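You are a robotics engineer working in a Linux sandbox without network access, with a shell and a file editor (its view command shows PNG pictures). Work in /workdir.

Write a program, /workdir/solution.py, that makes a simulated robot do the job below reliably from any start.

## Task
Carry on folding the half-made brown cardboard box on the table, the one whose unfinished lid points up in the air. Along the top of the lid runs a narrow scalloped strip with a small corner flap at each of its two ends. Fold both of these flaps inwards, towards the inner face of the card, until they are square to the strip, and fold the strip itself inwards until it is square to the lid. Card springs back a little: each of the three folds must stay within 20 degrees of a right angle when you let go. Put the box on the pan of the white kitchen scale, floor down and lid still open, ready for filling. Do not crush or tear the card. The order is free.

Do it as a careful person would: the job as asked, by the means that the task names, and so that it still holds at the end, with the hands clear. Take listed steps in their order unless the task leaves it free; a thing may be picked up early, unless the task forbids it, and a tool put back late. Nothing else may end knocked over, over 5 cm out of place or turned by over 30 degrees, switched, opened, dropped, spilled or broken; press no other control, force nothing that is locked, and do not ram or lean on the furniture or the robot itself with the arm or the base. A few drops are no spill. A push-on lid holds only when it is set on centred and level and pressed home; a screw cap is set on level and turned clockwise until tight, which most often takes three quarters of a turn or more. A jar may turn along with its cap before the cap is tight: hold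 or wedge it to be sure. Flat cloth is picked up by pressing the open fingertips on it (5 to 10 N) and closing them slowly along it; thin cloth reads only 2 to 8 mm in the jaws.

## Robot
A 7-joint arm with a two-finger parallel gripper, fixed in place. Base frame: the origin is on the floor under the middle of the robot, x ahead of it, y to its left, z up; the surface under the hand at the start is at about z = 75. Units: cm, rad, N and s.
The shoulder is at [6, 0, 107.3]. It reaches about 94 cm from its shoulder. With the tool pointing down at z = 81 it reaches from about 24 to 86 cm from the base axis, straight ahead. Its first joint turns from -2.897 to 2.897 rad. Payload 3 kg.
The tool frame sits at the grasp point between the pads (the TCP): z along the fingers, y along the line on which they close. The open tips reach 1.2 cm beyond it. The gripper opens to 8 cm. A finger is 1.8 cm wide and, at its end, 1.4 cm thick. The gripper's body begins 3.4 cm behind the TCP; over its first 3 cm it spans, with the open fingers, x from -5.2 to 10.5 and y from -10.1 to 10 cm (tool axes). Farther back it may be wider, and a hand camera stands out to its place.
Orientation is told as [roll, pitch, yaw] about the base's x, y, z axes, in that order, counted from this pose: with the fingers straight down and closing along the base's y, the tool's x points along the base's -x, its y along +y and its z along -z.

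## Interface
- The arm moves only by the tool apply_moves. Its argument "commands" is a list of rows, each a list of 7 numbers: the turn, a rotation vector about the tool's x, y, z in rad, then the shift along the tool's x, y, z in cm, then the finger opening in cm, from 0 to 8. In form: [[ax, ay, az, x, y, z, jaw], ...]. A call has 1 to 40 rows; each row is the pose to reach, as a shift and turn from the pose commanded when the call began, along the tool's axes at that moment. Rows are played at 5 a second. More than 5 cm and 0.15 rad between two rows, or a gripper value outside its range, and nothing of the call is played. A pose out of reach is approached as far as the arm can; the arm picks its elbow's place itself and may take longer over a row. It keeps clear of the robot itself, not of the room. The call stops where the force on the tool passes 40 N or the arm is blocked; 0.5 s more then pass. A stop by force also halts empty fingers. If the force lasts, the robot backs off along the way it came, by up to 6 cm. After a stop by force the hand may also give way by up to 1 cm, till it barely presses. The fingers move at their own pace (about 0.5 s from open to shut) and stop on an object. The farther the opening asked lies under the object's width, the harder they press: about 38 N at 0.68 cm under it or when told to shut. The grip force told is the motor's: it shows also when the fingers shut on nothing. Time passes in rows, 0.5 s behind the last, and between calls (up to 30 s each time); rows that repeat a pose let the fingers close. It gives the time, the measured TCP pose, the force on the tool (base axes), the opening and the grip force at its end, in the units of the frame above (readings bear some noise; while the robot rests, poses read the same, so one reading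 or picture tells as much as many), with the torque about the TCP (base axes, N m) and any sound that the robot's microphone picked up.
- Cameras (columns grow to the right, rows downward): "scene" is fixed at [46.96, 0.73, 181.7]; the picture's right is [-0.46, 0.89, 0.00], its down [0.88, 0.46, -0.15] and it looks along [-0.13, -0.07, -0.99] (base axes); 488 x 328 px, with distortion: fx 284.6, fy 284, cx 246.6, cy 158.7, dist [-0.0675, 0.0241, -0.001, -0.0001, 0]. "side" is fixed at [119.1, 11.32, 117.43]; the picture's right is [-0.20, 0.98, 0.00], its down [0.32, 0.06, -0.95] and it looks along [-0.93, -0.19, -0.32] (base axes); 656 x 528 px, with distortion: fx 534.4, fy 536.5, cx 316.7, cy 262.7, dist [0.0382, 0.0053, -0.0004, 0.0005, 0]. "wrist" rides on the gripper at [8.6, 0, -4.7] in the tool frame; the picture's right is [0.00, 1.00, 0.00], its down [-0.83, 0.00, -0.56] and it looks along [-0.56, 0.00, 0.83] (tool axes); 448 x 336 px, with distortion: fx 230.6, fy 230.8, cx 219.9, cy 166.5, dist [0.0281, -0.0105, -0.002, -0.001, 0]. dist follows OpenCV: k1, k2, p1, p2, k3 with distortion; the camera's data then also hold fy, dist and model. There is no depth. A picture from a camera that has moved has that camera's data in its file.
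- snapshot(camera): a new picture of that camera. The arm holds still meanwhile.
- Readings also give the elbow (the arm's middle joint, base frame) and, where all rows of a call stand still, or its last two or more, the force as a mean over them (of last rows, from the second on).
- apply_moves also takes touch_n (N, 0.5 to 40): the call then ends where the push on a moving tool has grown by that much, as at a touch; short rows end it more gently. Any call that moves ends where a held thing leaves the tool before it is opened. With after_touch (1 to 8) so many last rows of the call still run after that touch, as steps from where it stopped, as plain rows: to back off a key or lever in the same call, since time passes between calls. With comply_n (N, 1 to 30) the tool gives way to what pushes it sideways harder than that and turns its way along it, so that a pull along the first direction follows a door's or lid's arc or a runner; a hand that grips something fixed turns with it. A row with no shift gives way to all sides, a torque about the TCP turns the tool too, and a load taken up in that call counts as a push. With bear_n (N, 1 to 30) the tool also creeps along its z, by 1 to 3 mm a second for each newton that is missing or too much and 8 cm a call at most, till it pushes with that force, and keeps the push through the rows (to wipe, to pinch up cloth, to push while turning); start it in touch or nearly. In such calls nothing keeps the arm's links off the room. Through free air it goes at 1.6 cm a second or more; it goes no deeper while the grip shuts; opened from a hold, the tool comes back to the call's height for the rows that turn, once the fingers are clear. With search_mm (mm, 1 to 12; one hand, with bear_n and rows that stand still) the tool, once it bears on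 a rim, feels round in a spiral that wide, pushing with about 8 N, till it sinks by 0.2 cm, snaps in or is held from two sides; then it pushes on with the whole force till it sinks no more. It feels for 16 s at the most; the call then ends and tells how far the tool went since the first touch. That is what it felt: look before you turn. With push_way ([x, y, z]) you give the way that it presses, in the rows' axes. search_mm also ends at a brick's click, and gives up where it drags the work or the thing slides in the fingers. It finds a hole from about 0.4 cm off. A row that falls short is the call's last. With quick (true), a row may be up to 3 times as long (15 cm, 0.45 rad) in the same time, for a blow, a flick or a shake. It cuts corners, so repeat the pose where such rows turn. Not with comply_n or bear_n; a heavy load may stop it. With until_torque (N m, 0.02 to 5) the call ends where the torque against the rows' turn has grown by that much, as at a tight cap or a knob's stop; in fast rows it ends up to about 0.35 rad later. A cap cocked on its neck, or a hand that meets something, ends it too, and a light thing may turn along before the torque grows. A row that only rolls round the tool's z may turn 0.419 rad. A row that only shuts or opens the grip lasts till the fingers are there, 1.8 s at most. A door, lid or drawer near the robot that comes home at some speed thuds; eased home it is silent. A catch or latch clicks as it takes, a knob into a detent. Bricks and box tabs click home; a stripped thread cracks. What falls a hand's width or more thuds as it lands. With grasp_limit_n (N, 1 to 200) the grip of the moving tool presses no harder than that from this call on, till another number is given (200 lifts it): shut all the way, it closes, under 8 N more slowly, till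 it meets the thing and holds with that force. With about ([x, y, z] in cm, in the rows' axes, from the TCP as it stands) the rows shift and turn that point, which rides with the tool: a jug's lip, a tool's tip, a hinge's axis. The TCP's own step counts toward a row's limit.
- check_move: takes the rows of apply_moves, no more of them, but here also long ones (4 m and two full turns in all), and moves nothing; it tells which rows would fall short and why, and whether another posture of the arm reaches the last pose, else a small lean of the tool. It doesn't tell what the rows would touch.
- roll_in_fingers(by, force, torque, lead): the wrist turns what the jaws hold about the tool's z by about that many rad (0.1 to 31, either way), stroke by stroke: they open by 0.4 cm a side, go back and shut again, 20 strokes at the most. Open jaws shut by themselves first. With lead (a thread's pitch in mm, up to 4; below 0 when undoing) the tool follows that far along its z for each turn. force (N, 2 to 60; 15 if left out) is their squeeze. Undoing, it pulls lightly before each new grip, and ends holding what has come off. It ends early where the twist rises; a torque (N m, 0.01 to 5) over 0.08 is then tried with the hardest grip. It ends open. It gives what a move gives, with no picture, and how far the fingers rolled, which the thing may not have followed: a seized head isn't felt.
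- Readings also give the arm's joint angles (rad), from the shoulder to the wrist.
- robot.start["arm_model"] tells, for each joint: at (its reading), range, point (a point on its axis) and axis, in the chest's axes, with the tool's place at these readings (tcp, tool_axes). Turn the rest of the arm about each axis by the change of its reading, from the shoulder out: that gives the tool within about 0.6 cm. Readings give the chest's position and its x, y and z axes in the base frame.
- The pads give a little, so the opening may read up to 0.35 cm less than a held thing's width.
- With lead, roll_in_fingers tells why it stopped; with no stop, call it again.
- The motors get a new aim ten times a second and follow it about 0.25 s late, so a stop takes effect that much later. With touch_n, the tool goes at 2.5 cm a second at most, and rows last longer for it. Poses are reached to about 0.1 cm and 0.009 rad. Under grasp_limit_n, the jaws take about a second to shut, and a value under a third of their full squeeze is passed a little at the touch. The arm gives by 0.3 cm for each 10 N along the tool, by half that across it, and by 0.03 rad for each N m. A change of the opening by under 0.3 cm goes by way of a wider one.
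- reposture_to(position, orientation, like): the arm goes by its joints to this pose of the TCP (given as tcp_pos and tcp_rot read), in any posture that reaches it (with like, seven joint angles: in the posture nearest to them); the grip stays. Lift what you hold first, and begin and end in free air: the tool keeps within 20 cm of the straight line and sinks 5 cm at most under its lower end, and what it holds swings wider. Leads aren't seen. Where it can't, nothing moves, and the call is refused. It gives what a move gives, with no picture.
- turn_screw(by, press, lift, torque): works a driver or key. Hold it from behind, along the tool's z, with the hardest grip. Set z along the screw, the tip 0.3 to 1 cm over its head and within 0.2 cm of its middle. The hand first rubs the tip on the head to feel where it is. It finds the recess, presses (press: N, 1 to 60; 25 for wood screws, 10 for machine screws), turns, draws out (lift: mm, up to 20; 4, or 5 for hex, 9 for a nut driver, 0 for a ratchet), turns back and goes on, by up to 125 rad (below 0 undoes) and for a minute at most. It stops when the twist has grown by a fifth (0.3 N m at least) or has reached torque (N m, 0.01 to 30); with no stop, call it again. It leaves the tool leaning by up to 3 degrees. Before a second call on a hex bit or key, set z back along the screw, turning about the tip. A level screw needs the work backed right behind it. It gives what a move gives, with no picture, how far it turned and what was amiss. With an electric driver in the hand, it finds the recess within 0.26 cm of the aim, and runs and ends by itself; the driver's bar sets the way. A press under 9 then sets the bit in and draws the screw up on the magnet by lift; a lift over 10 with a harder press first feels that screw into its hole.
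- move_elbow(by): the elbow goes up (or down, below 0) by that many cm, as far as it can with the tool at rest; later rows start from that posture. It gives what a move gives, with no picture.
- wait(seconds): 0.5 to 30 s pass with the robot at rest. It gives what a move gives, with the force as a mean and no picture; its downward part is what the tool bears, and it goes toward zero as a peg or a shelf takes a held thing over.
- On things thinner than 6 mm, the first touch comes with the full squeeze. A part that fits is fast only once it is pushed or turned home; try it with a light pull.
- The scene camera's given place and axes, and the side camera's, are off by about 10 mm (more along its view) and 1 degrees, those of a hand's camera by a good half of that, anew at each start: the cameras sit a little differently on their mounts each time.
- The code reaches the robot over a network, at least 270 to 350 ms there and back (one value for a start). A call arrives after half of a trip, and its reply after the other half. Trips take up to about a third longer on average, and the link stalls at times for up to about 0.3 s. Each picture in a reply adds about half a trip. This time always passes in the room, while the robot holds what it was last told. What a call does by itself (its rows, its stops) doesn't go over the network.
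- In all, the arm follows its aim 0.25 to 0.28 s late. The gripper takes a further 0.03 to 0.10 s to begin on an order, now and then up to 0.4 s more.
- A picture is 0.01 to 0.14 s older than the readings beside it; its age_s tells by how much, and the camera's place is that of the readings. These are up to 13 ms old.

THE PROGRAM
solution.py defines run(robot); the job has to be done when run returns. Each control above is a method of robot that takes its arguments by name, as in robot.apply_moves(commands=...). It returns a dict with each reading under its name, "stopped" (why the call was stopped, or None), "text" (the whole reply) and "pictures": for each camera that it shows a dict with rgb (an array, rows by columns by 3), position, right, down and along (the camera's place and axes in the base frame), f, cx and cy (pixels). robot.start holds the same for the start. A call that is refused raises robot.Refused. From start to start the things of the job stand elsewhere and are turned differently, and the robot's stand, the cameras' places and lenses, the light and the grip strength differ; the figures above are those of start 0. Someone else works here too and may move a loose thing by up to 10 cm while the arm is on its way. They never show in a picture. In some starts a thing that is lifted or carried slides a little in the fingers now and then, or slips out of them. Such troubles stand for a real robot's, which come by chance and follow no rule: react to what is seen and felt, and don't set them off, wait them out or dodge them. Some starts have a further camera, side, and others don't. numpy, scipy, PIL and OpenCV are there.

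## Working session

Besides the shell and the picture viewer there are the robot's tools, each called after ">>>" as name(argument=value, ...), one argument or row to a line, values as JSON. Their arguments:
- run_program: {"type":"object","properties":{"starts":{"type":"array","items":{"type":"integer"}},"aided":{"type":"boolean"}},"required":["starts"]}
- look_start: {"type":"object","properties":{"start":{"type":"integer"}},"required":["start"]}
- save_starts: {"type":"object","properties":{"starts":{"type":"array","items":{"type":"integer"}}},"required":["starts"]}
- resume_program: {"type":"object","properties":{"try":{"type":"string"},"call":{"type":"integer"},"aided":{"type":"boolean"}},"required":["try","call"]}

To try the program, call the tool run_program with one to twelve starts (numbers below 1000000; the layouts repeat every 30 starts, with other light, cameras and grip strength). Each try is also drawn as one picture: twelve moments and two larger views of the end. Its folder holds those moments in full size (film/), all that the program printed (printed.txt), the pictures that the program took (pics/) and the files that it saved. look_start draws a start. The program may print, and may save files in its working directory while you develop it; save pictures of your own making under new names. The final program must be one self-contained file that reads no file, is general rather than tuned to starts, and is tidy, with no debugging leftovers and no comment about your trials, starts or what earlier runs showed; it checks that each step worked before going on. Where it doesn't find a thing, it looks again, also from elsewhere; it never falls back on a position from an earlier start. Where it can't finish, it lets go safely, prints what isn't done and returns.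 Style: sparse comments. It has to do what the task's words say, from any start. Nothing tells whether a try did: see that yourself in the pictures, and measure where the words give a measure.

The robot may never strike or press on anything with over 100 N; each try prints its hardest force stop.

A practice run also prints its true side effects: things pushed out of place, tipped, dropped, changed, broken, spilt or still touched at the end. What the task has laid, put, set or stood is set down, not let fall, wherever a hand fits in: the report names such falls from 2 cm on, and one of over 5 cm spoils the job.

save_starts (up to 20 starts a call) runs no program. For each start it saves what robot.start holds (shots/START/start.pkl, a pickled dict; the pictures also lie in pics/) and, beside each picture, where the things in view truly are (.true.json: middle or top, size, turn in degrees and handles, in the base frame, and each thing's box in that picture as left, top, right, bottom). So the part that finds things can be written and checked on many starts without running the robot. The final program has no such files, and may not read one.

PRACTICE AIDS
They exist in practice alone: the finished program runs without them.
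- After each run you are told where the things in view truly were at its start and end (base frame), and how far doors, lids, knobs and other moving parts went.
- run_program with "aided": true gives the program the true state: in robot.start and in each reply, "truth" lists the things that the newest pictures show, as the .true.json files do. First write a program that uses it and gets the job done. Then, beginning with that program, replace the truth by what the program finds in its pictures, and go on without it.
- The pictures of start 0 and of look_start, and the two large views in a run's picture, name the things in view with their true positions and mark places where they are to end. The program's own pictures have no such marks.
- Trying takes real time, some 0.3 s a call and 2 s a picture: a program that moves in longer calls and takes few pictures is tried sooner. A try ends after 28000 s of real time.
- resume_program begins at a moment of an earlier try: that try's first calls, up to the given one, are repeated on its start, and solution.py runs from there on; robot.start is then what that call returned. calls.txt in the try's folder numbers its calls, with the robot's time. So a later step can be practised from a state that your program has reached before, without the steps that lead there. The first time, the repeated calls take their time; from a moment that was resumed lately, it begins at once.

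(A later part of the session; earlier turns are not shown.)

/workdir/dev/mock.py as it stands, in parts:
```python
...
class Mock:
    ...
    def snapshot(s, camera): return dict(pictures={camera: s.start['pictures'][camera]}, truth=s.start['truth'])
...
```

>>> run_program(
  starts=[42,43,45,46,47,48,49,50,51,96],
)

```text
start 42: the program ran to its end; ended at 237 s after 100 calls; force stops 0; side effects: none; picture: runs/090_start42/film.png
truly, at the start (base frame, cm): right lid corner flap middle [47.7, 17.7, 95.9], turned to 10.0 degrees (shut 90.0, open 0.0); left lid corner flap middle [67.2, 24.7, 95.9], turned to 10.0 degrees (shut 90.0, open 0.0); front lid skirt middle [57.5, 20.9, 96.0], turned to 30.0 degrees (shut 90.0, open 0.0); half-folded box middle [54.6, 29.2, 75.0], turned 110.0 degrees; kitchen scale pan top [29.4, 50.6, 76.8], turned -45.0 degrees; lid right locking tongue middle [47.6, 16.9, 92.2], turned to -0.0 degrees (shut 11.0, open 0.0); right lid skirt middle [47.5, 17.8, 87.5], turned to -0.0 degrees (shut 90.0, open 0.0); lid panel middle [57.4, 21.2, 88.0], turned to -0.0 degrees (shut 90.0, open 0.0)
truly, at the end (base frame, cm): right lid corner flap middle [21.9, 54.9, 93.7], turned to 89.7 degrees (shut 90.0, open 0.0); left lid corner flap middle [33.5, 43.3, 93.7], turned to 90.1 degrees (shut 90.0, open 0.0); front lid skirt middle [27.7, 49.1, 95.9], turned to 81.1 degrees (shut 90.0, open 0.0); half-folded box middle [29.3, 50.7, 76.8], turned 45.0 degrees; kitchen scale pan top [29.4, 50.6, 76.8], turned -45.0 degrees; lid right locking tongue middle [18.4, 54.8, 94.1], turned to 0.0 degrees (shut 11.0, open 0.0); lid panel middle [25.5, 46.8, 89.9], turned to 13.8 degrees (shut 90.0, open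 0.0); lid left locking tongue middle [33.5, 39.9, 94.1], turned to 0.0 degrees (shut 11.0, open 0.0); right lid skirt middle [17.9, 54.2, 89.4], turned to 0.1 degrees (shut 90.0, open 0.0); left lid skirt middle [32.9, 39.4, 89.4], turned to 0.1 degrees (shut 90.0, open 0.0); back right locking tongue middle [21.1, 53.8, 81.2], turned to -0.0 degrees (shut 25.0, open 0.0); back wall middle [24.9, 46.2, 80.3], turned to 86.2 degrees (shut 90.0, open 0.0); back right corner flap middle [21.3, 53.5, 80.3], turned to 93.0 degrees (shut 90.0, open 0.0); front right locking tongue middle [26.4, 58.4, 81.4], turned to 25.0 degrees (shut 25.0, open 0.0); right wall middle [23.6, 56.3, 80.1], turned to 90.0 degrees (shut 90.0, open 0.0); front right corner flap middle [25.9, 58.4, 80.3], turned to 90.0 degrees (shut 90.0, open 0.0)
truly, parts that move: right lid corner flap turns from 90 (shut) to 0 (open) degrees: 10 at the start, 9.7 to 90.8 on the way, 89.7 at the end; left lid corner flap turns from 90 (shut) to 0 (open) degrees: 10 at the start, 10 to 91.1 on the way, 90.1 at the end; front lid skirt turns from 90 (shut) to 0 (open) degrees: 30 at the start, 29.3 to 91.2 on the way, 81.1 at the end; lid right locking tongue turns from 11 (shut) to 0 (open) degrees: -0 at the start, -0 to -0 on the way, 0 at the end; right lid skirt turns from 90 (shut) to 0 (open) degrees: -0 at the start, -0 to 0.1 on the way, 0.1 at the end; lid panel turns from 90 (shut) to 0 (open) degrees: -0 at the start, -0 to 22.5 on the way, 13.8 at the end; lid left locking tongue turns from 11 (shut) to 0 (open) degrees: -0 at the start, -0 to -0 on the way, 0 at the end; left lid skirt turns from 90 (shut) to 0 (open) degrees: -0 at the start, -0 to 0.1 on the way, 0.1 at the end
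Done: the three folds are square and the box stands on the scale.

start 43: the program ran to its end; ended at 240 s after 101 calls; force stops 0; side effects: none; picture: runs/090_start43/film.png
truly, at the start (base frame, cm): right lid corner flap middle [36.0, 28.7, 95.9], turned to 10.0 degrees (shut 90.0, open 0.0); left lid corner flap middle [41.9, 8.8, 95.9], turned to 10.0 degrees (shut 90.0, open 0.0); front lid skirt middle [38.6, 18.6, 96.0], turned to 30.0 degrees (shut 90.0, open 0.0); half-folded box middle [47.0, 21.1, 75.0], turned 17.0 degrees; kitchen scale pan top [29.3, 50.5, 76.8], turned -45.0 degrees; lid right locking tongue middle [35.2, 28.7, 92.2], turned to -0.0 degrees (shut 11.0, open 0.0); right lid skirt middle [36.1, 28.9, 87.5], turned to -0.0 degrees (shut 90.0, open 0.0); lid panel middle [39.0, 18.8, 88.0], turned to -0.0 degrees (shut 90.0, open 0.0); kitchen scale tare button middle [25.8, 39.2, 76.9], slid to -0.0 (shut 0.0, open 0.2); kitchen scale middle [28.0, 49.2, 75.9], turned -45.0 degrees; back right locking tongue middle [41.4, 27.8, 79.4], turned to -0.0 degrees (shut 25.0, open 0.0)
truly, at the end (base frame, cm): right lid corner flap middle [21.9, 54.9, 93.8], turned to 89.2 degrees (shut 90.0, open 0.0); left lid corner flap middle [33.5, 43.3, 93.8], turned to 89.9 degrees (shut 90.0, open 0.0); front lid skirt middle [27.7, 49.1, 96.0], turned to 80.5 degrees (shut 90.0, open 0.0); half-folded box middle [29.4, 50.7, 76.8], turned 45.0 degrees; kitchen scale pan top [29.3, 50.5, 76.8], turned -45.0 degrees; lid right locking tongue middle [18.5, 54.9, 94.1], turned to 0.0 degrees (shut 11.0, open 0.0); lid panel middle [25.5, 46.9, 89.9], turned to 11.8 degrees (shut 90.0, open 0.0); lid left locking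 tongue middle [33.5, 39.8, 94.1], turned to 0.0 degrees (shut 11.0, open 0.0); right lid skirt middle [18.0, 54.3, 89.4], turned to 0.1 degrees (shut 90.0, open 0.0); left lid skirt middle [32.9, 39.4, 89.4], turned to 0.1 degrees (shut 90.0, open 0.0); back wall middle [25.0, 46.3, 80.3], turned to 87.0 degrees (shut 90.0, open 0.0); back right corner flap middle [21.5, 53.7, 80.3], turned to 93.0 degrees (shut 90.0, open 0.0); right wall middle [23.7, 56.4, 80.1], turned to 90.0 degrees (shut 90.0, open 0.0); back left locking tongue middle [32.5, 42.6, 81.2], turned to 0.0 degrees (shut 25.0, open 0.0); front right corner flap middle [26.0, 58.4, 80.3], turned to 90.0 degrees (shut 90.0, open 0.0); back left corner flap middle [32.3, 42.8, 80.3], turned to 93.0 degrees (shut 90.0, open 0.0)
truly, parts that move: right lid corner flap turns from 90 (shut) to 0 (open) degrees: 10 at the start, 10 to 89.8 on the way, 89.2 at the end; left lid corner flap turns from 90 (shut) to 0 (open) degrees: 10 at the start, 10 to 89.9 on the way, 89.9 at the end; front lid skirt turns from 90 (shut) to 0 (open) degrees: 30 at the start, 26.1 to 91.1 on the way, 80.5 at the end; lid right locking tongue turns from 11 (shut) to 0 (open) degrees: -0 at the start, -0 to -0 on the way, 0 at the end; right lid skirt turns from 90 (shut) to 0 (open) degrees: -0 at the start, -0 to 0.1 on the way, 0.1 at the end; lid panel turns from 90 (shut) to 0 (open) degrees: -0 at the start, -0 to 20.6 on the way, 11.8 at the end; kitchen scale tare button slides from 0 (shut) to 2 (open) mm: -0 at the start, -0 to -0 on the way, -0 at the end; back right locking tongue turns from 25 (shut) to 0 (open) degrees: -0 at the start, -0 to -0 on the way, -0 at the end
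Done: the three folds are square and the box stands on the scale.

start 45: the program ran to its end; ended at 258 s after 101 calls; force stops 0; side effects: none; picture: runs/090_start45/film.png
truly, at the start (base frame, cm): right lid corner flap middle [34.0, 37.2, 95.9], turned to 10.0 degrees (shut 90.0, open 0.0); left lid corner flap middle [50.4, 24.5, 95.9], turned to 10.0 degrees (shut 90.0, open 0.0); front lid skirt middle [42.0, 30.5, 96.0], turned to 30.0 degrees (shut 90.0, open 0.0); half-folded box middle [47.4, 37.5, 75.0], turned 52.0 degrees; kitchen scale pan top [40.1, 61.3, 76.8], turned -45.0 degrees; lid right locking tongue middle [33.4, 36.7, 92.2], turned to -0.0 degrees (shut 11.0, open 0.0); right lid skirt middle [34.0, 37.4, 87.5], turned to -0.0 degrees (shut 90.0, open 0.0); lid panel middle [42.2, 30.8, 88.0], turned to -0.0 degrees (shut 90.0, open 0.0); back right locking tongue middle [38.9, 39.6, 79.4], turned to -0.0 degrees (shut 25.0, open 0.0); kitchen scale tare button middle [36.6, 50.1, 76.9], slid to -0.0 (shut 0.0, open 0.2); back right corner flap middle [38.9, 39.0, 78.8], turned to 93.0 degrees (shut 90.0, open 0.0); front right locking tongue middle [43.6, 44.8, 79.6], turned to 25.0 degrees (shut 25.0, open 0.0); right wall middle [41.1, 42.4, 78.3], turned to 90.0 degrees (shut 90.0, open 0.0); front right corner flap middle [43.1, 44.7, 78.5], turned to 90.0 degrees (shut 90.0, open 0.0); lid left locking tongue middle [50.2, 23.7, 92.2], turned to -0.0 degrees (shut 11.0, open 0.0); kitchen scale middle [38.8, 60.0, 75.9], turned -45.0 degrees
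truly, at the end (base frame, cm): right lid corner flap middle [47.1, 56.8, 93.6], turned to 89.7 degrees (shut 90.0, open 0.0); left lid corner flap middle [35.6, 68.5, 93.6], turned to 89.8 degrees (shut 90.0, open 0.0); front lid skirt middle [41.3, 62.6, 95.8], turned to 80.7 degrees (shut 90.0, open 0.0); half-folded box middle [40.0, 61.3, 76.8], turned -136.0 degrees; kitchen scale pan top [40.1, 61.3, 76.8], turned -45.0 degrees; lid right locking tongue middle [50.5, 56.7, 94.1], turned to 0.0 degrees (shut 11.0, open 0.0); lid left locking tongue middle [35.7, 72.0, 94.1], turned to 0.0 degrees (shut 11.0, open 0.0); lid panel middle [43.7, 64.9, 89.9], turned to 14.5 degrees (shut 90.0, open 0.0); right lid skirt middle [51.1, 57.5, 89.4], turned to 0.2 degrees (shut 90.0, open 0.0); left lid skirt middle [36.4, 72.5, 89.4], turned to 0.2 degrees (shut 90.0, open 0.0); back right locking tongue middle [48.1, 58.0, 81.2], turned to -0.0 degrees (shut 25.0, open 0.0); back wall middle [44.4, 65.6, 80.3], turned to 86.7 degrees (shut 90.0, open 0.0); back right corner flap middle [47.9, 58.3, 80.3], turned to 93.0 degrees (shut 90.0, open 0.0); right wall middle [45.6, 55.6, 80.1], turned to 90.0 degrees (shut 90.0, open 0.0); back left locking tongue middle [36.9, 69.5, 81.2], turned to 0.0 degrees (shut 25.0, open 0.0); front right corner flap middle [43.2, 53.5, 80.3], turned to 90.0 degrees (shut 90.0, open 0.0)
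truly, parts that move: right lid corner flap turns from 90 (shut) to 0 (open) degrees: 10 at the start, 10 to 90.1 on the way, 89.7 at the end; left lid corner flap turns from 90 (shut) to 0 (open) degrees: 10 at the start, 8.9 to 90.8 on the way, 89.8 at the end; front lid skirt turns from 90 (shut) to 0 (open) degrees: 30 at the start, 27.5 to 90.9 on the way, 80.7 at the end; lid right locking tongue turns from 11 (shut) to 0 (open) degrees: -0 at the start, -0 to -0 on the way, 0 at the end; right lid skirt turns from 90 (shut) to 0 (open) degrees: -0 at the start, -0 to 0.2 on the way, 0.2 at the end; lid panel turns from 90 (shut) to 0 (open) degrees: -0 at the start, -0 to 23 on the way, 14.5 at the end; back right locking tongue turns from 25 (shut) to 0 (open) degrees: -0 at the start, -0 to -0 on the way, -0 at the end; kitchen scale tare button slides from 0 (shut) to 2 (open) mm: -0 at the start, -0 to -0 on the way, -0 at the end
Done: the three folds are square and the box stands on the scale.

start 46: the program ran to its end; ended at 268 s after 100 calls; force stops 0; side effects: none; picture: runs/090_start46/film.png
truly, at the start (base frame, cm): right lid corner flap middle [39.0, 39.1, 95.9], turned to 10.0 degrees (shut 90.0, open 0.0); left lid corner flap middle [18.9, 34.5, 95.9], turned to 10.0 degrees (shut 90.0, open 0.0); front lid skirt middle [28.9, 37.1, 96.0], turned to 30.0 degrees (shut 90.0, open 0.0); half-folded box middle [30.8, 28.6, 75.0], turned -77.0 degrees; kitchen scale pan top [43.7, 63.5, 76.8], turned -45.0 degrees; lid right locking tongue middle [39.2, 39.9, 92.2], turned to -0.0 degrees (shut 11.0, open 0.0); lid left locking tongue middle [18.4, 35.2, 92.2], turned to -0.0 degrees (shut 11.0, open 0.0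); lid panel middle [29.0, 36.8, 88.0], turned to -0.0 degrees (shut 90.0, open 0.0); right lid skirt middle [39.3, 39.0, 87.5], turned to -0.0 degrees (shut 90.0, open 0.0); left lid skirt middle [18.7, 34.3, 87.5], turned to -0.0 degrees (shut 90.0, open 0.0); back wall middle [29.4, 35.0, 78.5], turned to 79.5 degrees (shut 90.0, open 0.0); back right locking tongue middle [37.9, 33.8, 79.4], turned to -0.0 degrees (shut 25.0, open 0.0); back right corner flap middle [37.4, 34.2, 78.8], turned to 93.0 degrees (shut 90.0, open 0.0); back left corner flap middle [22.4, 30.7, 78.8], turned to 93.0 degrees (shut 90.0, open 0.0); front right locking tongue middle [38.9, 26.8, 79.6], turned to 25.0 degrees (shut 25.0, open 0.0); right wall middle [38.6, 30.3, 78.3], turned to 90.0 degrees (shut 90.0, open 0.0)
truly, at the end (base frame, cm): right lid corner flap middle [50.9, 59.3, 93.7], turned to 89.7 degrees (shut 90.0, open 0.0); left lid corner flap middle [39.2, 70.8, 93.7], turned to 89.7 degrees (shut 90.0, open 0.0); front lid skirt middle [45.1, 65.1, 95.9], turned to 81.5 degrees (shut 90.0, open 0.0); half-folded box middle [43.6, 63.5, 76.8], turned -134.0 degrees; kitchen scale pan top [43.7, 63.5, 76.8], turned -45.0 degrees; lid right locking tongue middle [54.4, 59.4, 94.1], turned to 0.0 degrees (shut 11.0, open 0.0); lid left locking tongue middle [39.2, 74.3, 94.1], turned to 0.0 degrees (shut 11.0, open 0.0); lid panel middle [47.3, 67.3, 89.9], turned to 13.4 degrees (shut 90.0, open 0.0); right lid skirt middle [54.9, 60.0, 89.4], turned to 0.1 degrees (shut 90.0, open 0.0); left lid skirt middle [39.9, 74.8, 89.4], turned to 0.1 degrees (shut 90.0, open 0.0); front right locking tongue middle [46.4, 55.8, 81.4], turned to 25.0 degrees (shut 25.0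, open 0.0); back right locking tongue middle [51.7, 60.4, 81.2], turned to 0.0 degrees (shut 25.0, open 0.0); back wall middle [47.9, 67.9, 80.3], turned to 86.5 degrees (shut 90.0, open 0.0); back right corner flap middle [51.5, 60.7, 80.3], turned to 93.0 degrees (shut 90.0, open 0.0); front right corner flap middle [47.0, 55.8, 80.3], turned to 90.0 degrees (shut 90.0, open 0.0); right wall middle [49.3, 57.9, 80.1], turned to 90.0 degrees (shut 90.0, open 0.0)
truly, parts that move: right lid corner flap turns from 90 (shut) to 0 (open) degrees: 10 at the start, 9.7 to 91.3 on the way, 89.7 at the end; left lid corner flap turns from 90 (shut) to 0 (open) degrees: 10 at the start, 10 to 90.1 on the way, 89.7 at the end; front lid skirt turns from 90 (shut) to 0 (open) degrees: 30 at the start, 29.1 to 90.9 on the way, 81.5 at the end; lid right locking tongue turns from 11 (shut) to 0 (open) degrees: -0 at the start, -0 to -0 on the way, 0 at the end; lid left locking tongue turns from 11 (shut) to 0 (open) degrees: -0 at the start, -0 to -0 on the way, 0 at the end; lid panel turns from 90 (shut) to 0 (open) degrees: -0 at the start, -0 to 21.6 on the way, 13.4 at the end; right lid skirt turns from 90 (shut) to 0 (open) degrees: -0 at the start, -0 to 0.1 on the way, 0.1 at the end; left lid skirt turns from 90 (shut) to 0 (open) degrees: -0 at the start, -0 to 0.1 on the way, 0.1 at the end
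Done: the three folds are square and the box stands on the scale.

start 47: the program ran to its end; ended at 247 s after 101 calls; force stops 0; side effects: none; picture: runs/090_start47/film.png
truly, at the start (base frame, cm): right lid corner flap middle [46.9, 21.8, 95.9], turned to 10.0 degrees (shut 90.0, open 0.0); left lid corner flap middle [55.3, 2.9, 95.9], turned to 10.0 degrees (shut 90.0, open 0.0); front lid skirt middle [50.8, 12.2, 96.0], turned to 30.0 degrees (shut 90.0, open 0.0); half-folded box middle [58.8, 15.7, 75.0], turned 24.0 degrees; kitchen scale pan top [38.7, 45.8, 76.8], turned -45.0 degrees; lid right locking tongue middle [46.1, 21.8, 92.2], turned to -0.0 degrees (shut 11.0, open 0.0); lid left locking tongue middle [54.7, 2.3, 92.2], turned to -0.0 degrees (shut 11.0, open 0.0); lid panel middle [51.1, 12.3, 88.0], turned to -0.0 degrees (shut 90.0, open 0.0); right lid skirt middle [47.0, 22.0, 87.5], turned to -0.0 degrees (shut 90.0, open 0.0); left lid skirt middle [55.5, 2.7, 87.5], turned to -0.0 degrees (shut 90.0, open 0.0); back wall middle [52.7, 13.1, 78.5], turned to 79.5 degrees (shut 90.0, open 0.0); back right locking tongue middle [52.4, 21.6, 79.4], turned to -0.0 degrees (shut 25.0, open 0.0); back right corner flap middle [52.1, 21.2, 78.8], turned to 93.0 degrees (shut 90.0, open 0.0); back left corner flap middle [58.3, 7.1, 78.8], turned to 93.0 degrees (shut 90.0, open 0.0); right wall middle [55.6, 23.0, 78.3], turned to 90.0 degrees (shut 90.0, open 0.0); left wall middle [62.0, 8.4, 78.3], turned to 90.0 degrees (shut 90.0, open 0.0)
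truly, at the end (base frame, cm): right lid corner flap middle [31.8, 50.3, 93.5], turned to 89.6 degrees (shut 90.0, open 0.0); left lid corner flap middle [43.3, 38.5, 93.5], turned to 90.3 degrees (shut 90.0, open 0.0); front lid skirt middle [37.6, 44.5, 95.7], turned to 81.7 degrees (shut 90.0, open 0.0); half-folded box middle [39.0, 45.8, 76.8], turned 44.0 degrees; kitchen scale pan top [38.7, 45.8, 76.8], turned -45.0 degrees; lid right locking tongue middle [28.4, 50.3, 94.0], turned to 0.0 degrees (shut 11.0, open 0.0); lid panel middle [35.2, 42.1, 89.8], turned to 16.2 degrees (shut 90.0, open 0.0); right lid skirt middle [27.8, 49.6, 89.4], turned to 0.2 degrees (shut 90.0, open 0.0); lid left locking tongue middle [43.2, 35.1, 94.0], turned to 0.0 degrees (shut 11.0, open 0.0); left lid skirt middle [42.5, 34.5, 89.4], turned to 0.2 degrees (shut 90.0, open 0.0); back right locking tongue middle [30.9, 49.1, 81.2], turned to -0.0 degrees (shut 25.0, open 0.0); back right corner flap middle [31.0, 48.8, 80.4], turned to 93.0 degrees (shut 90.0, open 0.0); back wall middle [34.5, 41.4, 80.3], turned to 85.6 degrees (shut 90.0, open 0.0); front right locking tongue middle [36.3, 53.6, 81.4], turned to 25.0 degrees (shut 25.0, open 0.0); right wall middle [33.4, 51.5, 80.1], turned to 90.0 degrees (shut 90.0, open 0.0); front right corner flap middle [35.7, 53.5, 80.3], turned to 90.0 degrees (shut 90.0, open 0.0)
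truly, parts that move: right lid corner flap turns from 90 (shut) to 0 (open) degrees: 10 at the start, 10 to 89.6 on the way, 89.6 at the end; left lid corner flap turns from 90 (shut) to 0 (open) degrees: 10 at the start, 10 to 91.3 on the way, 90.3 at the end; front lid skirt turns from 90 (shut) to 0 (open) degrees: 30 at the start, 27.1 to 90.9 on the way, 81.7 at the end; lid right locking tongue turns from 11 (shut) to 0 (open) degrees: -0 at the start, -0 to -0 on the way, 0 at the end; lid left locking tongue turns from 11 (shut) to 0 (open) degrees: -0 at the start, -0 to -0 on the way, 0 at the end; lid panel turns from 90 (shut) to 0 (open) degrees: -0 at the start, -0 to 23.7 on the way, 16.2 at the end; right lid skirt turns from 90 (shut) to 0 (open) degrees: -0 at the start, -0 to 0.2 on the way, 0.2 at the end; left lid skirt turns from 90 (shut) to 0 (open) degrees: -0 at the start, -0 to 0.2 on the way, 0.2 at the end
Done: the three folds are square and the box stands on the scale.

start 48: the program ran to its end; ended at 247 s after 101 calls; force stops 0; side effects: none; picture: runs/090_start48/film.png
truly, at the start (base frame, cm): right lid corner flap middle [45.7, 24.6, 95.9], turned to 10.0 degrees (shut 90.0, open 0.0); left lid corner flap middle [58.1, 8.0, 95.9], turned to 10.0 degrees (shut 90.0, open 0.0); front lid skirt middle [51.6, 16.1, 96.0], turned to 30.0 degrees (shut 90.0, open 0.0); half-folded box middle [58.7, 21.4, 75.0], turned 37.0 degrees; kitchen scale pan top [41.6, 55.8, 76.8], turned -45.0 degrees; lid right locking tongue middle [45.0, 24.4, 92.2], turned to -0.0 degrees (shut 11.0, open 0.0); right lid skirt middle [45.7, 24.8, 87.5], turned to -0.0 degrees (shut 90.0, open 0.0)
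truly, at the end (base frame, cm): right lid corner flap middle [49.1, 51.3, 93.6], turned to 90.4 degrees (shut 90.0, open 0.0); left lid corner flap middle [37.5, 62.9, 93.6], turned to 90.0 degrees (shut 90.0, open 0.0); front lid skirt middle [43.2, 57.1, 95.8], turned to 80.8 degrees (shut 90.0, open 0.0); half-folded box middle [42.0, 55.9, 76.8], turned -135.0 degrees; kitchen scale pan top [41.6, 55.8, 76.8], turned -45.0 degrees; lid right locking tongue middle [52.5, 51.3, 94.0], turned to 0.0 degrees (shut 11.0, open 0.0); lid left locking tongue middle [37.6, 66.4, 94.0], turned to 0.0 degrees (shut 11.0, open 0.0); lid panel middle [45.7, 59.4, 89.9], turned to 14.7 degrees (shut 90.0, open 0.0); right lid skirt middle [53.1, 52.0, 89.4], turned to 0.2 degrees (shut 90.0, open 0.0); left lid skirt middle [38.3, 67.0, 89.4], turned to 0.2 degrees (shut 90.0, open 0.0); back wall middle [46.4, 60.2, 80.3], turned to 87.1 degrees (shut 90.0, open 0.0); back left locking tongue middle [38.9, 64.0, 81.2], turned to 0.0 degrees (shut 25.0, open 0.0); back right corner flap middle [49.9, 52.8, 80.3], turned to 93.0 degrees (shut 90.0, open 0.0); right wall middle [47.7, 50.2, 80.1], turned to 90.0 degrees (shut 90.0, open 0.0); front left locking tongue middle [34.3, 58.7, 81.4], turned to 25.0 degrees (shut 25.0, open 0.0); front right corner flap middle [45.4, 48.1, 80.3], turned to 90.0 degrees (shut 90.0, open 0.0)
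truly, parts that move: right lid corner flap turns from 90 (shut) to 0 (open) degrees: 10 at the start, 10 to 90.9 on the way, 90.4 at the end; left lid corner flap turns from 90 (shut) to 0 (open) degrees: 10 at the start, 10 to 91.5 on the way, 90 at the end; front lid skirt turns from 90 (shut) to 0 (open) degrees: 30 at the start, 27.6 to 91.3 on the way, 80.8 at the end; lid right locking tongue turns from 11 (shut) to 0 (open) degrees: -0 at the start, -0 to -0 on the way, 0 at the end; right lid skirt turns from 90 (shut) to 0 (open) degrees: -0 at the start, -0 to 0.2 on the way, 0.2 at the end; lid panel turns from 90 (shut) to 0 (open) degrees: -0 at the start, -0 to 23 on the way, 14.7 at the end; lid left locking tongue turns from 11 (shut) to 0 (open) degrees: -0 at the start, -0 to -0 on the way, 0 at the end; left lid skirt turns from 90 (shut) to 0 (open) degrees: -0 at the start, -0 to 0.2 on the way, 0.2 at the end
Done: the three folds are square and the box stands on the scale.

start 49: the program ran to its end; ended at 511 s after 193 calls; force stops 0; side effects: none; picture: runs/090_start49/film.png
truly, at the start (base frame, cm): right lid corner flap middle [26.1, -30.0, 95.9], turned to 10.0 degrees (shut 90.0, open 0.0); left lid corner flap middle [29.6, -50.4, 95.9], turned to 10.0 degrees (shut 90.0, open 0.0); front lid skirt middle [27.5, -40.3, 96.0], turned to 30.0 degrees (shut 90.0, open 0.0); half-folded box middle [36.2, -38.8, 75.0], turned 10.0 degrees; kitchen scale pan top [67.4, 10.0, 76.8], turned -90.0 degrees; lid right locking tongue middle [25.3, -29.9, 92.2], turned to -0.0 degrees (shut 11.0, open 0.0); right lid skirt middle [26.2, -29.8, 87.5], turned to -0.0 degrees (shut 90.0, open 0.0); front right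 locking tongue middle [38.4, -30.9, 79.6], turned to 25.0 degrees (shut 25.0, open 0.0); lid panel middle [27.9, -40.2, 88.0], turned to -0.0 degrees (shut 90.0, open 0.0); back right locking tongue middle [31.4, -31.5, 79.4], turned to -0.0 degrees (shut 25.0, open 0.0); front right corner flap middle [37.9, -30.6, 78.5], turned to 90.0 degrees (shut 90.0, open 0.0); right wall middle [34.8, -30.9, 78.3], turned to 90.0 degrees (shut 90.0, open 0.0); back right corner flap middle [31.0, -31.9, 78.8], turned to 93.0 degrees (shut 90.0, open 0.0)
truly, at the end (base frame, cm): right lid corner flap middle [65.3, 18.2, 93.6], turned to 89.3 degrees (shut 90.0, open 0.0); left lid corner flap middle [65.3, 1.8, 93.6], turned to 90.0 degrees (shut 90.0, open 0.0); front lid skirt middle [65.4, 10.0, 95.8], turned to 80.5 degrees (shut 90.0, open 0.0); half-folded box middle [67.3, 10.0, 76.8], turned 0.0 degrees; kitchen scale pan top [67.4, 10.0, 76.8], turned -90.0 degrees; lid right locking tongue middle [62.9, 20.6, 94.0], turned to 0.0 degrees (shut 11.0, open 0.0); lid panel middle [62.0, 10.0, 89.8], turned to 15.7 degrees (shut 90.0, open 0.0); right lid skirt middle [61.9, 20.5, 89.4], turned to 0.3 degrees (shut 90.0, open 0.0); lid left locking tongue middle [62.9, -0.6, 94.0], turned to 0.0 degrees (shut 11.0, open 0.0); left lid skirt middle [61.9, -0.5, 89.4], turned to 0.3 degrees (shut 90.0, open 0.0); back wall middle [61.0, 10.0, 80.3], turned to 86.0 degrees (shut 90.0, open 0.0); back right corner flap middle [63.7, 17.7, 80.4], turned to 93.0 degrees (shut 90.0, open 0.0); front right locking tongue middle [70.8, 17.4, 81.4], turned to 25.0 degrees (shut 25.0, open 0.0); right wall middle [67.3, 18.0, 80.1], turned to 90.0 degrees (shut 90.0, open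 0.0); back left locking tongue middle [63.7, 2.0, 81.2], turned to 0.0 degrees (shut 25.0, open 0.0); front right corner flap middle [70.3, 17.8, 80.3], turned to 89.9 degrees (shut 90.0, open 0.0)
truly, parts that move: right lid corner flap turns from 90 (shut) to 0 (open) degrees: 10 at the start, 10 to 89.9 on the way, 89.3 at the end; left lid corner flap turns from 90 (shut) to 0 (open) degrees: 10 at the start, 10 to 91.3 on the way, 90 at the end; front lid skirt turns from 90 (shut) to 0 (open) degrees: 30 at the start, 29.6 to 91.3 on the way, 80.5 at the end; lid right locking tongue turns from 11 (shut) to 0 (open) degrees: -0 at the start, -0 to -0 on the way, 0 at the end; right lid skirt turns from 90 (shut) to 0 (open) degrees: -0 at the start, -0 to 0.3 on the way, 0.3 at the end; front right locking tongue turns from 25 (shut) to 0 (open) degrees: 25 at the start, 25 to 25 on the way, 25 at the end; lid panel turns from 90 (shut) to 0 (open) degrees: -0 at the start, -0 to 24.5 on the way, 15.7 at the end; back right locking tongue turns from 25 (shut) to 0 (open) degrees: -0 at the start, -0 to -0 on the way, 0 at the end
Looking again, as the box met something on its way.
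Looking again, as the box met something on its way.
Done: the three folds are square and the box stands on the scale.

start 50: the program ran to its end; ended at 489 s after 187 calls; force stops 0; side effects: none; picture: runs/090_start50/film.png
truly, at the start (base frame, cm): right lid corner flap middle [45.2, 31.3, 95.9], turned to 10.0 degrees (shut 90.0, open 0.0); left lid corner flap middle [55.7, 13.4, 95.9], turned to 10.0 degrees (shut 90.0, open 0.0); front lid skirt middle [50.1, 22.2, 96.0], turned to 30.0 degrees (shut 90.0, open 0.0); half-folded box middle [57.7, 26.6, 75.0], turned 30.0 degrees; kitchen scale pan top [41.8, 65.4, 76.8], turned -45.0 degrees; lid left locking tongue middle [55.2, 12.8, 92.2], turned to -0.0 degrees (shut 11.0, open 0.0); left lid skirt middle [55.9, 13.3, 87.5], turned to -0.0 degrees (shut 90.0, open 0.0); lid panel middle [50.5, 22.4, 88.0], turned to -0.0 degrees (shut 90.0, open 0.0); back left corner flap middle [58.2, 18.0, 78.8], turned to 93.0 degrees (shut 90.0, open 0.0)
truly, at the end (base frame, cm): right lid corner flap middle [48.9, 61.2, 93.7], turned to 89.6 degrees (shut 90.0, open 0.0); left lid corner flap middle [37.3, 72.8, 93.7], turned to 89.4 degrees (shut 90.0, open 0.0); front lid skirt middle [43.1, 67.0, 95.9], turned to 79.3 degrees (shut 90.0, open 0.0); half-folded box middle [41.7, 65.6, 76.8], turned -135.0 degrees; kitchen scale pan top [41.8, 65.4, 76.8], turned -45.0 degrees; lid right locking tongue middle [52.4, 61.3, 94.1], turned to 0.0 degrees (shut 11.0, open 0.0); lid left locking tongue middle [37.3, 76.3, 94.1], turned to 0.0 degrees (shut 11.0, open 0.0); lid panel middle [45.4, 69.3, 89.9], turned to 13.7 degrees (shut 90.0, open 0.0); right lid skirt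 middle [52.9, 62.0, 89.4], turned to 0.2 degrees (shut 90.0, open 0.0); left lid skirt middle [38.0, 76.9, 89.4], turned to 0.2 degrees (shut 90.0, open 0.0); back right locking tongue middle [49.8, 62.4, 81.2], turned to -0.0 degrees (shut 25.0, open 0.0); back right corner flap middle [49.6, 62.7, 80.3], turned to 93.0 degrees (shut 90.0, open 0.0); back wall middle [46.1, 70.0, 80.3], turned to 86.9 degrees (shut 90.0, open 0.0); front right corner flap middle [45.1, 57.9, 80.3], turned to 90.0 degrees (shut 90.0, open 0.0); right wall middle [47.3, 60.0, 80.1], turned to 90.0 degrees (shut 90.0, open 0.0); front left locking tongue middle [34.0, 68.4, 81.4], turned to 25.0 degrees (shut 25.0, open 0.0)
truly, parts that move: right lid corner flap turns from 90 (shut) to 0 (open) degrees: 10 at the start, 10 to 90.8 on the way, 89.6 at the end; left lid corner flap turns from 90 (shut) to 0 (open) degrees: 10 at the start, 9.9 to 90.7 on the way, 89.4 at the end; front lid skirt turns from 90 (shut) to 0 (open) degrees: 30 at the start, 27.9 to 91.3 on the way, 79.3 at the end; lid left locking tongue turns from 11 (shut) to 0 (open) degrees: -0 at the start, -0 to -0 on the way, 0 at the end; left lid skirt turns from 90 (shut) to 0 (open) degrees: -0 at the start, -0 to 0.2 on the way, 0.2 at the end; lid panel turns from 90 (shut) to 0 (open) degrees: -0 at the start, -0 to 23.6 on the way, 13.7 at the end; back left corner flap turns from 90 (shut) to 0 (open) degrees: 93 at the start, 93 to 93 on the way, 93 at the end; lid right locking tongue turns from 11 (shut) to 0 (open) degrees: -0 at the start, -0 to -0 on the way, 0 at the end
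Looking again, as the box met something on its way.
Looking again, as the box met something on its way.
Done: the three folds are square and the box stands on the scale.

start 51: the program ran to its end; ended at 277 s after 115 calls; force stops 0; side effects: none; picture: runs/090_start51/film.png
truly, at the start (base frame, cm): right lid corner flap middle [48.5, 37.6, 95.9], turned to 10.0 degrees (shut 90.0, open 0.0); left lid corner flap middle [28.5, 32.5, 95.9], turned to 10.0 degrees (shut 90.0, open 0.0); front lid skirt middle [38.4, 35.4, 96.0], turned to 30.0 degrees (shut 90.0, open 0.0); half-folded box middle [40.6, 26.9, 75.0], turned -76.0 degrees; kitchen scale pan top [37.5, 51.7, 76.8], turned -45.0 degrees; lid left locking tongue middle [28.0, 33.1, 92.2], turned to -0.0 degrees (shut 11.0, open 0.0); left lid skirt middle [28.3, 32.3, 87.5], turned to -0.0 degrees (shut 90.0, open 0.0); lid panel middle [38.5, 35.0, 88.0], turned to -0.0 degrees (shut 90.0, open 0.0); lid right locking tongue middle [48.6, 38.4, 92.2], turned to -0.0 degrees (shut 11.0, open 0.0); right lid skirt middle [48.7, 37.6, 87.5], turned to -0.0 degrees (shut 90.0, open 0.0); kitchen scale tare button middle [34.1, 40.5, 76.9], slid to -0.0 (shut 0.0, open 0.2); back left corner flap middle [32.1, 28.8, 78.8], turned to 93.0 degrees (shut 90.0, open 0.0); back wall middle [38.9, 33.3, 78.5], turned to 79.5 degrees (shut 90.0, open 0.0)
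truly, at the end (base frame, cm): right lid corner flap middle [44.9, 47.3, 93.7], turned to 90.0 degrees (shut 90.0, open 0.0); left lid corner flap middle [33.4, 59.0, 93.7], turned to 89.7 degrees (shut 90.0, open 0.0); front lid skirt middle [39.1, 53.1, 95.8], turned to 80.8 degrees (shut 90.0, open 0.0); half-folded box middle [37.8, 51.7, 76.8], turned -135.0 degrees; kitchen scale pan top [37.5, 51.7, 76.8], turned -45.0 degrees; lid right locking tongue middle [48.4, 47.3, 94.1], turned to 0.0 degrees (shut 11.0, open 0.0); lid left locking tongue middle [33.4, 62.4, 94.1], turned to 0.0 degrees (shut 11.0, open 0.0); lid panel middle [41.5, 55.4, 89.9], turned to 14.2 degrees (shut 90.0, open 0.0); right lid skirt middle [49.0, 48.0, 89.4], turned to 0.2 degrees (shut 90.0, open 0.0); left lid skirt middle [34.1, 63.0, 89.4], turned to 0.1 degrees (shut 90.0, open 0.0); back right locking tongue middle [45.9, 48.5, 81.2], turned to -0.0 degrees (shut 25.0, open 0.0); back wall middle [42.2, 56.1, 80.3], turned to 86.7 degrees (shut 90.0, open 0.0); back right corner flap middle [45.7, 48.8, 80.3], turned to 93.0 degrees (shut 90.0, open 0.0); front right locking tongue middle [40.5, 44.0, 81.4], turned to 25.0 degrees (shut 25.0, open 0.0); back left corner flap middle [34.9, 59.7, 80.3], turned to 93.0 degrees (shut 90.0, open 0.0); front left locking tongue middle [30.0, 54.6, 81.4], turned to 25.0 degrees (shut 25.0, open 0.0)
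truly, parts that move: right lid corner flap turns from 90 (shut) to 0 (open) degrees: 10 at the start, 10 to 90.5 on the way, 90 at the end; left lid corner flap turns from 90 (shut) to 0 (open) degrees: 10 at the start, 9.1 to 90.4 on the way, 89.7 at the end; front lid skirt turns from 90 (shut) to 0 (open) degrees: 30 at the start, 28.6 to 90.6 on the way, 80.8 at the end; lid left locking tongue turns from 11 (shut) to 0 (open) degrees: -0 at the start, -0 to -0 on the way, 0 at the end; left lid skirt turns from 90 (shut) to 0 (open) degrees: -0 at the start, -0 to 0.1 on the way, 0.1 at the end; lid panel turns from 90 (shut) to 0 (open) degrees: -0 at the start, -0 to 22.7 on the way, 14.2 at the end; lid right locking tongue turns from 11 (shut) to 0 (open) degrees: -0 at the start, -0 to -0 on the way, 0 at the end; right lid skirt turns from 90 (shut) to 0 (open) degrees: -0 at the start, -0 to 0.2 on the way, 0.2 at the end
Done: the three folds are square and the box stands on the scale.

start 96: the program ran to its end; ended at 287 s after 121 calls; force stops 0; side effects: none; picture: runs/090_start96/film.png
truly, at the start (base frame, cm): right lid corner flap middle [42.5, 60.6, 95.9], turned to 10.0 degrees (shut 90.0, open 0.0); left lid corner flap middle [49.1, 41.0, 95.9], turned to 10.0 degrees (shut 90.0, open 0.0); front lid skirt middle [45.5, 50.7, 96.0], turned to 30.0 degrees (shut 90.0, open 0.0); half-folded box middle [53.8, 53.5, 75.0], turned 19.0 degrees; kitchen scale pan top [25.0, 74.7, 76.8], turned 0.0 degrees; lid left locking tongue middle [48.5, 40.5, 92.2], turned to -0.0 degrees (shut 11.0, open 0.0); left lid skirt middle [49.3, 40.9, 87.5], turned to -0.0 degrees (shut 90.0, open 0.0)
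truly, at the end (base frame, cm): right lid corner flap middle [29.3, 66.2, 93.7], turned to 89.8 degrees (shut 90.0, open 0.0); left lid corner flap middle [29.2, 82.7, 93.7], turned to 89.7 degrees (shut 90.0, open 0.0); front lid skirt middle [29.3, 74.4, 95.9], turned to 83.6 degrees (shut 90.0, open 0.0); half-folded box middle [25.2, 74.4, 76.8], turned -180.0 degrees; kitchen scale pan top [25.0, 74.7, 76.8], turned 0.0 degrees; lid right locking tongue middle [31.7, 63.8, 94.1], turned to 0.0 degrees (shut 11.0, open 0.0); right lid skirt middle [32.2, 63.9, 89.3], turned to 0.0 degrees (shut 90.0, open 0.0); lid panel middle [32.1, 74.5, 89.8], turned to 18.2 degrees (shut 90.0, open 0.0); lid left locking tongue middle [31.6, 85.1, 94.1], turned to 0.0 degrees (shut 11.0, open 0.0); front right locking tongue middle [21.8, 66.9, 81.4], turned to 25.0 degrees (shut 25.0, open 0.0); front right corner flap middle [22.2, 66.6, 80.3], turned to 90.0 degrees (shut 90.0, open 0.0); back right locking tongue middle [28.8, 66.4, 81.2], turned to -0.0 degrees (shut 25.0, open 0.0); left lid skirt middle [32.1, 85.0, 89.3], turned to 0.0 degrees (shut 90.0, open 0.0); right wall middle [25.3, 66.4, 80.1], turned to 90.0 degrees (shut 90.0, open 0.0); back right corner flap middle [29.4, 66.8, 80.7], turned to 93.0 degrees (shut 90.0, open 0.0); front wall middle [19.2, 74.4, 80.3], turned to 90.0 degrees (shut 90.0, open 0.0)
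truly, parts that move: right lid corner flap turns from 90 (shut) to 0 (open) degrees: 10 at the start, 9.6 to 90.3 on the way, 89.8 at the end; left lid corner flap turns from 90 (shut) to 0 (open) degrees: 10 at the start, 10 to 90.7 on the way, 89.7 at the end; front lid skirt turns from 90 (shut) to 0 (open) degrees: 30 at the start, 30 to 88.2 on the way, 83.6 at the end; lid left locking tongue turns from 11 (shut) to 0 (open) degrees: -0 at the start, -0 to -0 on the way, 0 at the end; left lid skirt turns from 90 (shut) to 0 (open) degrees: -0 at the start, -0 to -0 on the way, 0 at the end; lid right locking tongue turns from 11 (shut) to 0 (open) degrees: -0 at the start, -0 to -0 on the way, 0 at the end; lid panel turns from 90 (shut) to 0 (open) degrees: -0 at the start, -0.3 to 24.5 on the way, 18.2 at the end; right lid skirt turns from 90 (shut) to 0 (open) degrees: -0 at the start, -0 to -0 on the way, 0 at the end
Done: the three folds are square and the box stands on the scale.
```

View /workdir/runs/090_start49/film.png

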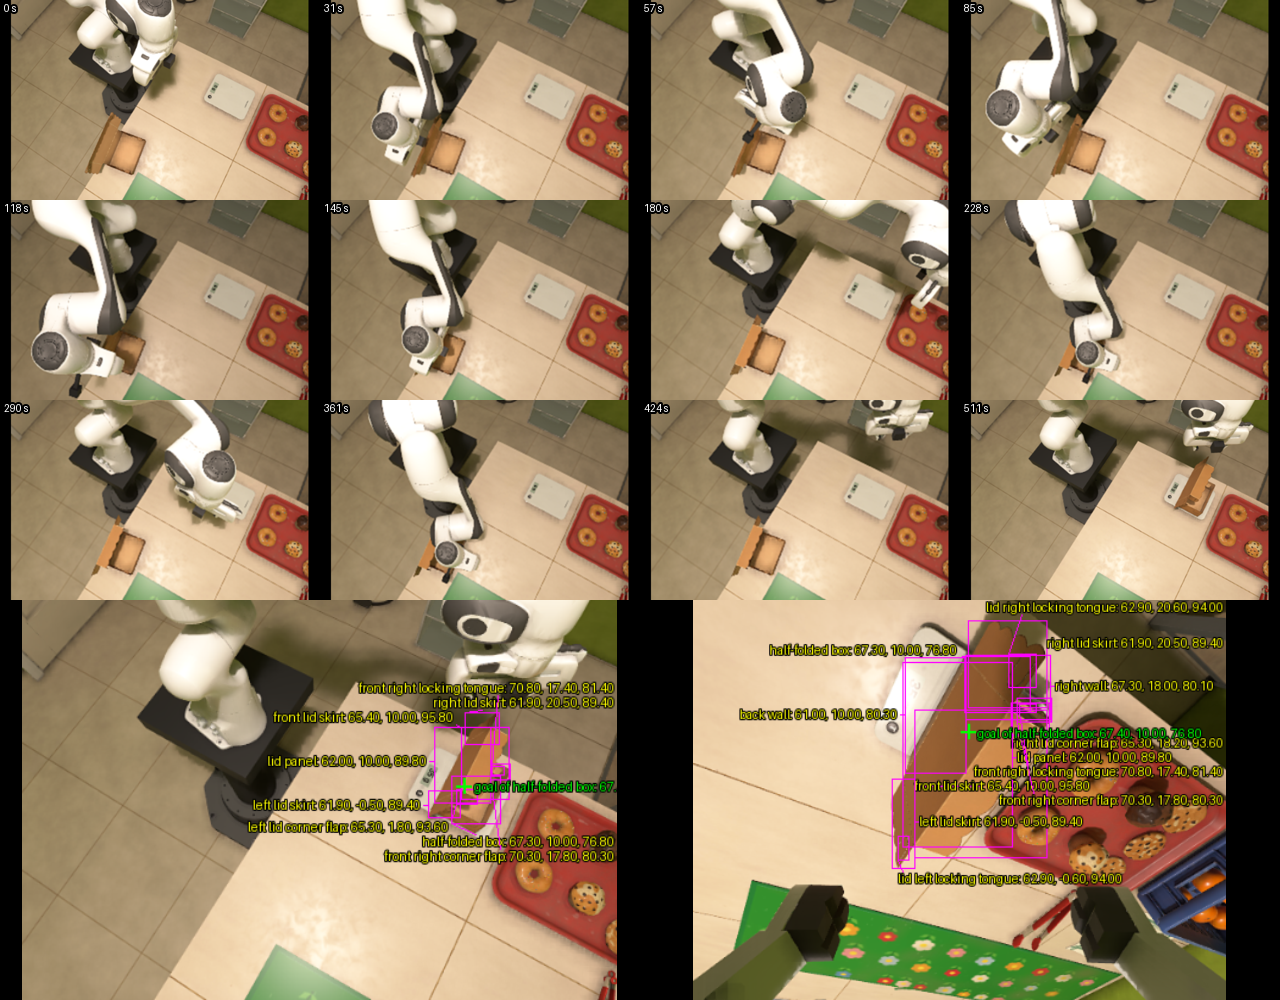

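```bash
cd /workdir/runs; for s in 49 50; do echo == $s; sed -n '78,125p' 090_start$s/calls.txt | awk '{printf "%s:%s:%s ", $1,$2,substr($4,1,4)}'; echo; done; ls 090_start49/pics | tr '\n' ' ' | head -c 1500
```

```text
== 49
78:180.4:snap 79:183.2:repo 80:185.5:repo 81:186.7:appl 82:187.1:chec 83:187.4:snap 84:195.7:appl 85:196.0:snap 86:200.7:appl 87:202.2:appl 88:205.9:appl 89:214.9:appl 90:223.6:appl 91:225.0:appl 92:227.9:appl 93:229.3:appl 94:232.0:appl 95:236.6:appl 96:237.9:appl 97:240.3:repo 98:240.6:snap 99:245.2:repo 100:245.6:snap 101:249.8:repo 102:250.1:snap 103:258.9:repo 104:260.6:appl 105:260.9:chec 106:261.3:snap 107:267.6:appl 108:269.6:appl 109:270.8:appl 110:274.2:repo 111:275.8:appl 112:276.1:snap 113:280.0:repo 114:280.4:snap 115:284.5:repo 116:284.9:snap 117:290.3:repo 118:292.6:repo 119:292.9:snap 120:298.1:repo 121:298.5:snap 122:302.2:repo 123:302.6:snap 124:305.1:repo 125:307.4:repo 
== 50
78:197.0:repo 79:198.3:appl 80:198.6:chec 81:198.9:snap 82:206.4:appl 83:206.8:snap 84:211.5:appl 85:212.9:appl 86:216.6:appl 87:223.8:appl 88:230.9:appl 89:232.3:appl 90:235.1:appl 91:236.6:appl 92:239.2:appl 93:244.0:appl 94:245.3:appl 95:248.0:repo 96:248.6:snap 97:252.3:repo 98:252.7:snap 99:256.9:repo 100:257.2:snap 101:263.1:repo 102:264.9:appl 103:265.2:chec 104:265.6:snap 105:272.0:appl 106:274.1:appl 107:275.4:appl 108:278.2:repo 109:279.8:appl 110:280.2:snap 111:284.3:repo 112:284.6:snap 113:288.5:repo 114:288.8:snap 115:294.3:repo 116:294.7:snap 117:299.1:repo 118:299.5:snap 119:304.0:repo 120:304.4:snap 121:310.1:repo 122:311.5:appl 123:311.8:chec 124:312.2:snap 125:319.8:appl 
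000_scene.json 000_scene.png 000_side.json 000_side.png 000_wrist.json 000_wrist.png 002_wrist.json 002_wrist.png 005_wrist.json 005_wrist.png 007_wrist.json 007_wrist.png 012_wrist.json 012_wrist.png 022_wrist.json 022_wrist.png 025_wrist.json 025_wrist.png 027_wrist.json 027_wrist.png 032_wrist.json 032_wrist.png 034_wrist.json 034_wrist.png 045_wrist.json 045_wrist.png 048_wrist.json 048_wrist.png 050_wrist.json 050_wrist.png 055_wrist.json 055_wrist.png 057_wrist.json 057_wrist.png 068_wrist.json 068_wrist.png 070_wrist.json 070_wrist.png 073_wrist.json 073_wrist.png 078_wrist.json 078_wrist.png 086_wrist.json 086_wrist.png 088_wrist.json 088_wrist.png 091_wrist.json 091_wrist.png 095_wrist.json 095_wrist.png 097_wrist.json 097_wrist.png 100_wrist.json 100_wrist.png 105_wrist.json 105_wrist.png 108_wrist.json 108_wrist.png 124_wrist.json 124_wrist.png 126_wrist.json 126_wrist.png 128_wrist.json 128_wrist.png 133_wrist.json 133_wrist.png 140_wrist.json 140_wrist.png 142_wrist.json 142_wrist.png 144_wrist.json 144_wrist.png 148_wrist.json 148_wrist.png 150_wrist.json 150_wrist.png 152_wrist.json 152_wrist.png 158_wrist.json 158_wrist.png 160_wrist.json 160_wrist.png 176_wrist.json 176_wrist.png 178_wrist.json 178_wrist.png 181_wrist.json 181_wrist.png 185_wrist.json 185_wrist.png 192_wrist.json 192_wrist.png 194_wrist.json 194_wrist.png 196_wrist.json 196_wrist.png 200_wrist.json 200_wrist.png 202_wrist.json 202_wrist.png 204_wrist.json 204_wrist.png 209_wrist.json 209_wris
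```

```bash
cd /workdir && cat > solution.py <<'E'
def run(robot):
    print(robot.start['text'][:520])
    T = {}
    for c in ('scene', 'wrist'):
        o = robot.snapshot(camera=c)
        for t in o.get('truth') or []: T[t['name']] = t
    for n in ('half-folded box', 'kitchen scale pan'): print({k: v for k, v in T.get(n, {}).items() if k in ('centre', 'tilt', 'foot_top_z', 'top', 'yaw')})
E
```

```text
(no output)
```

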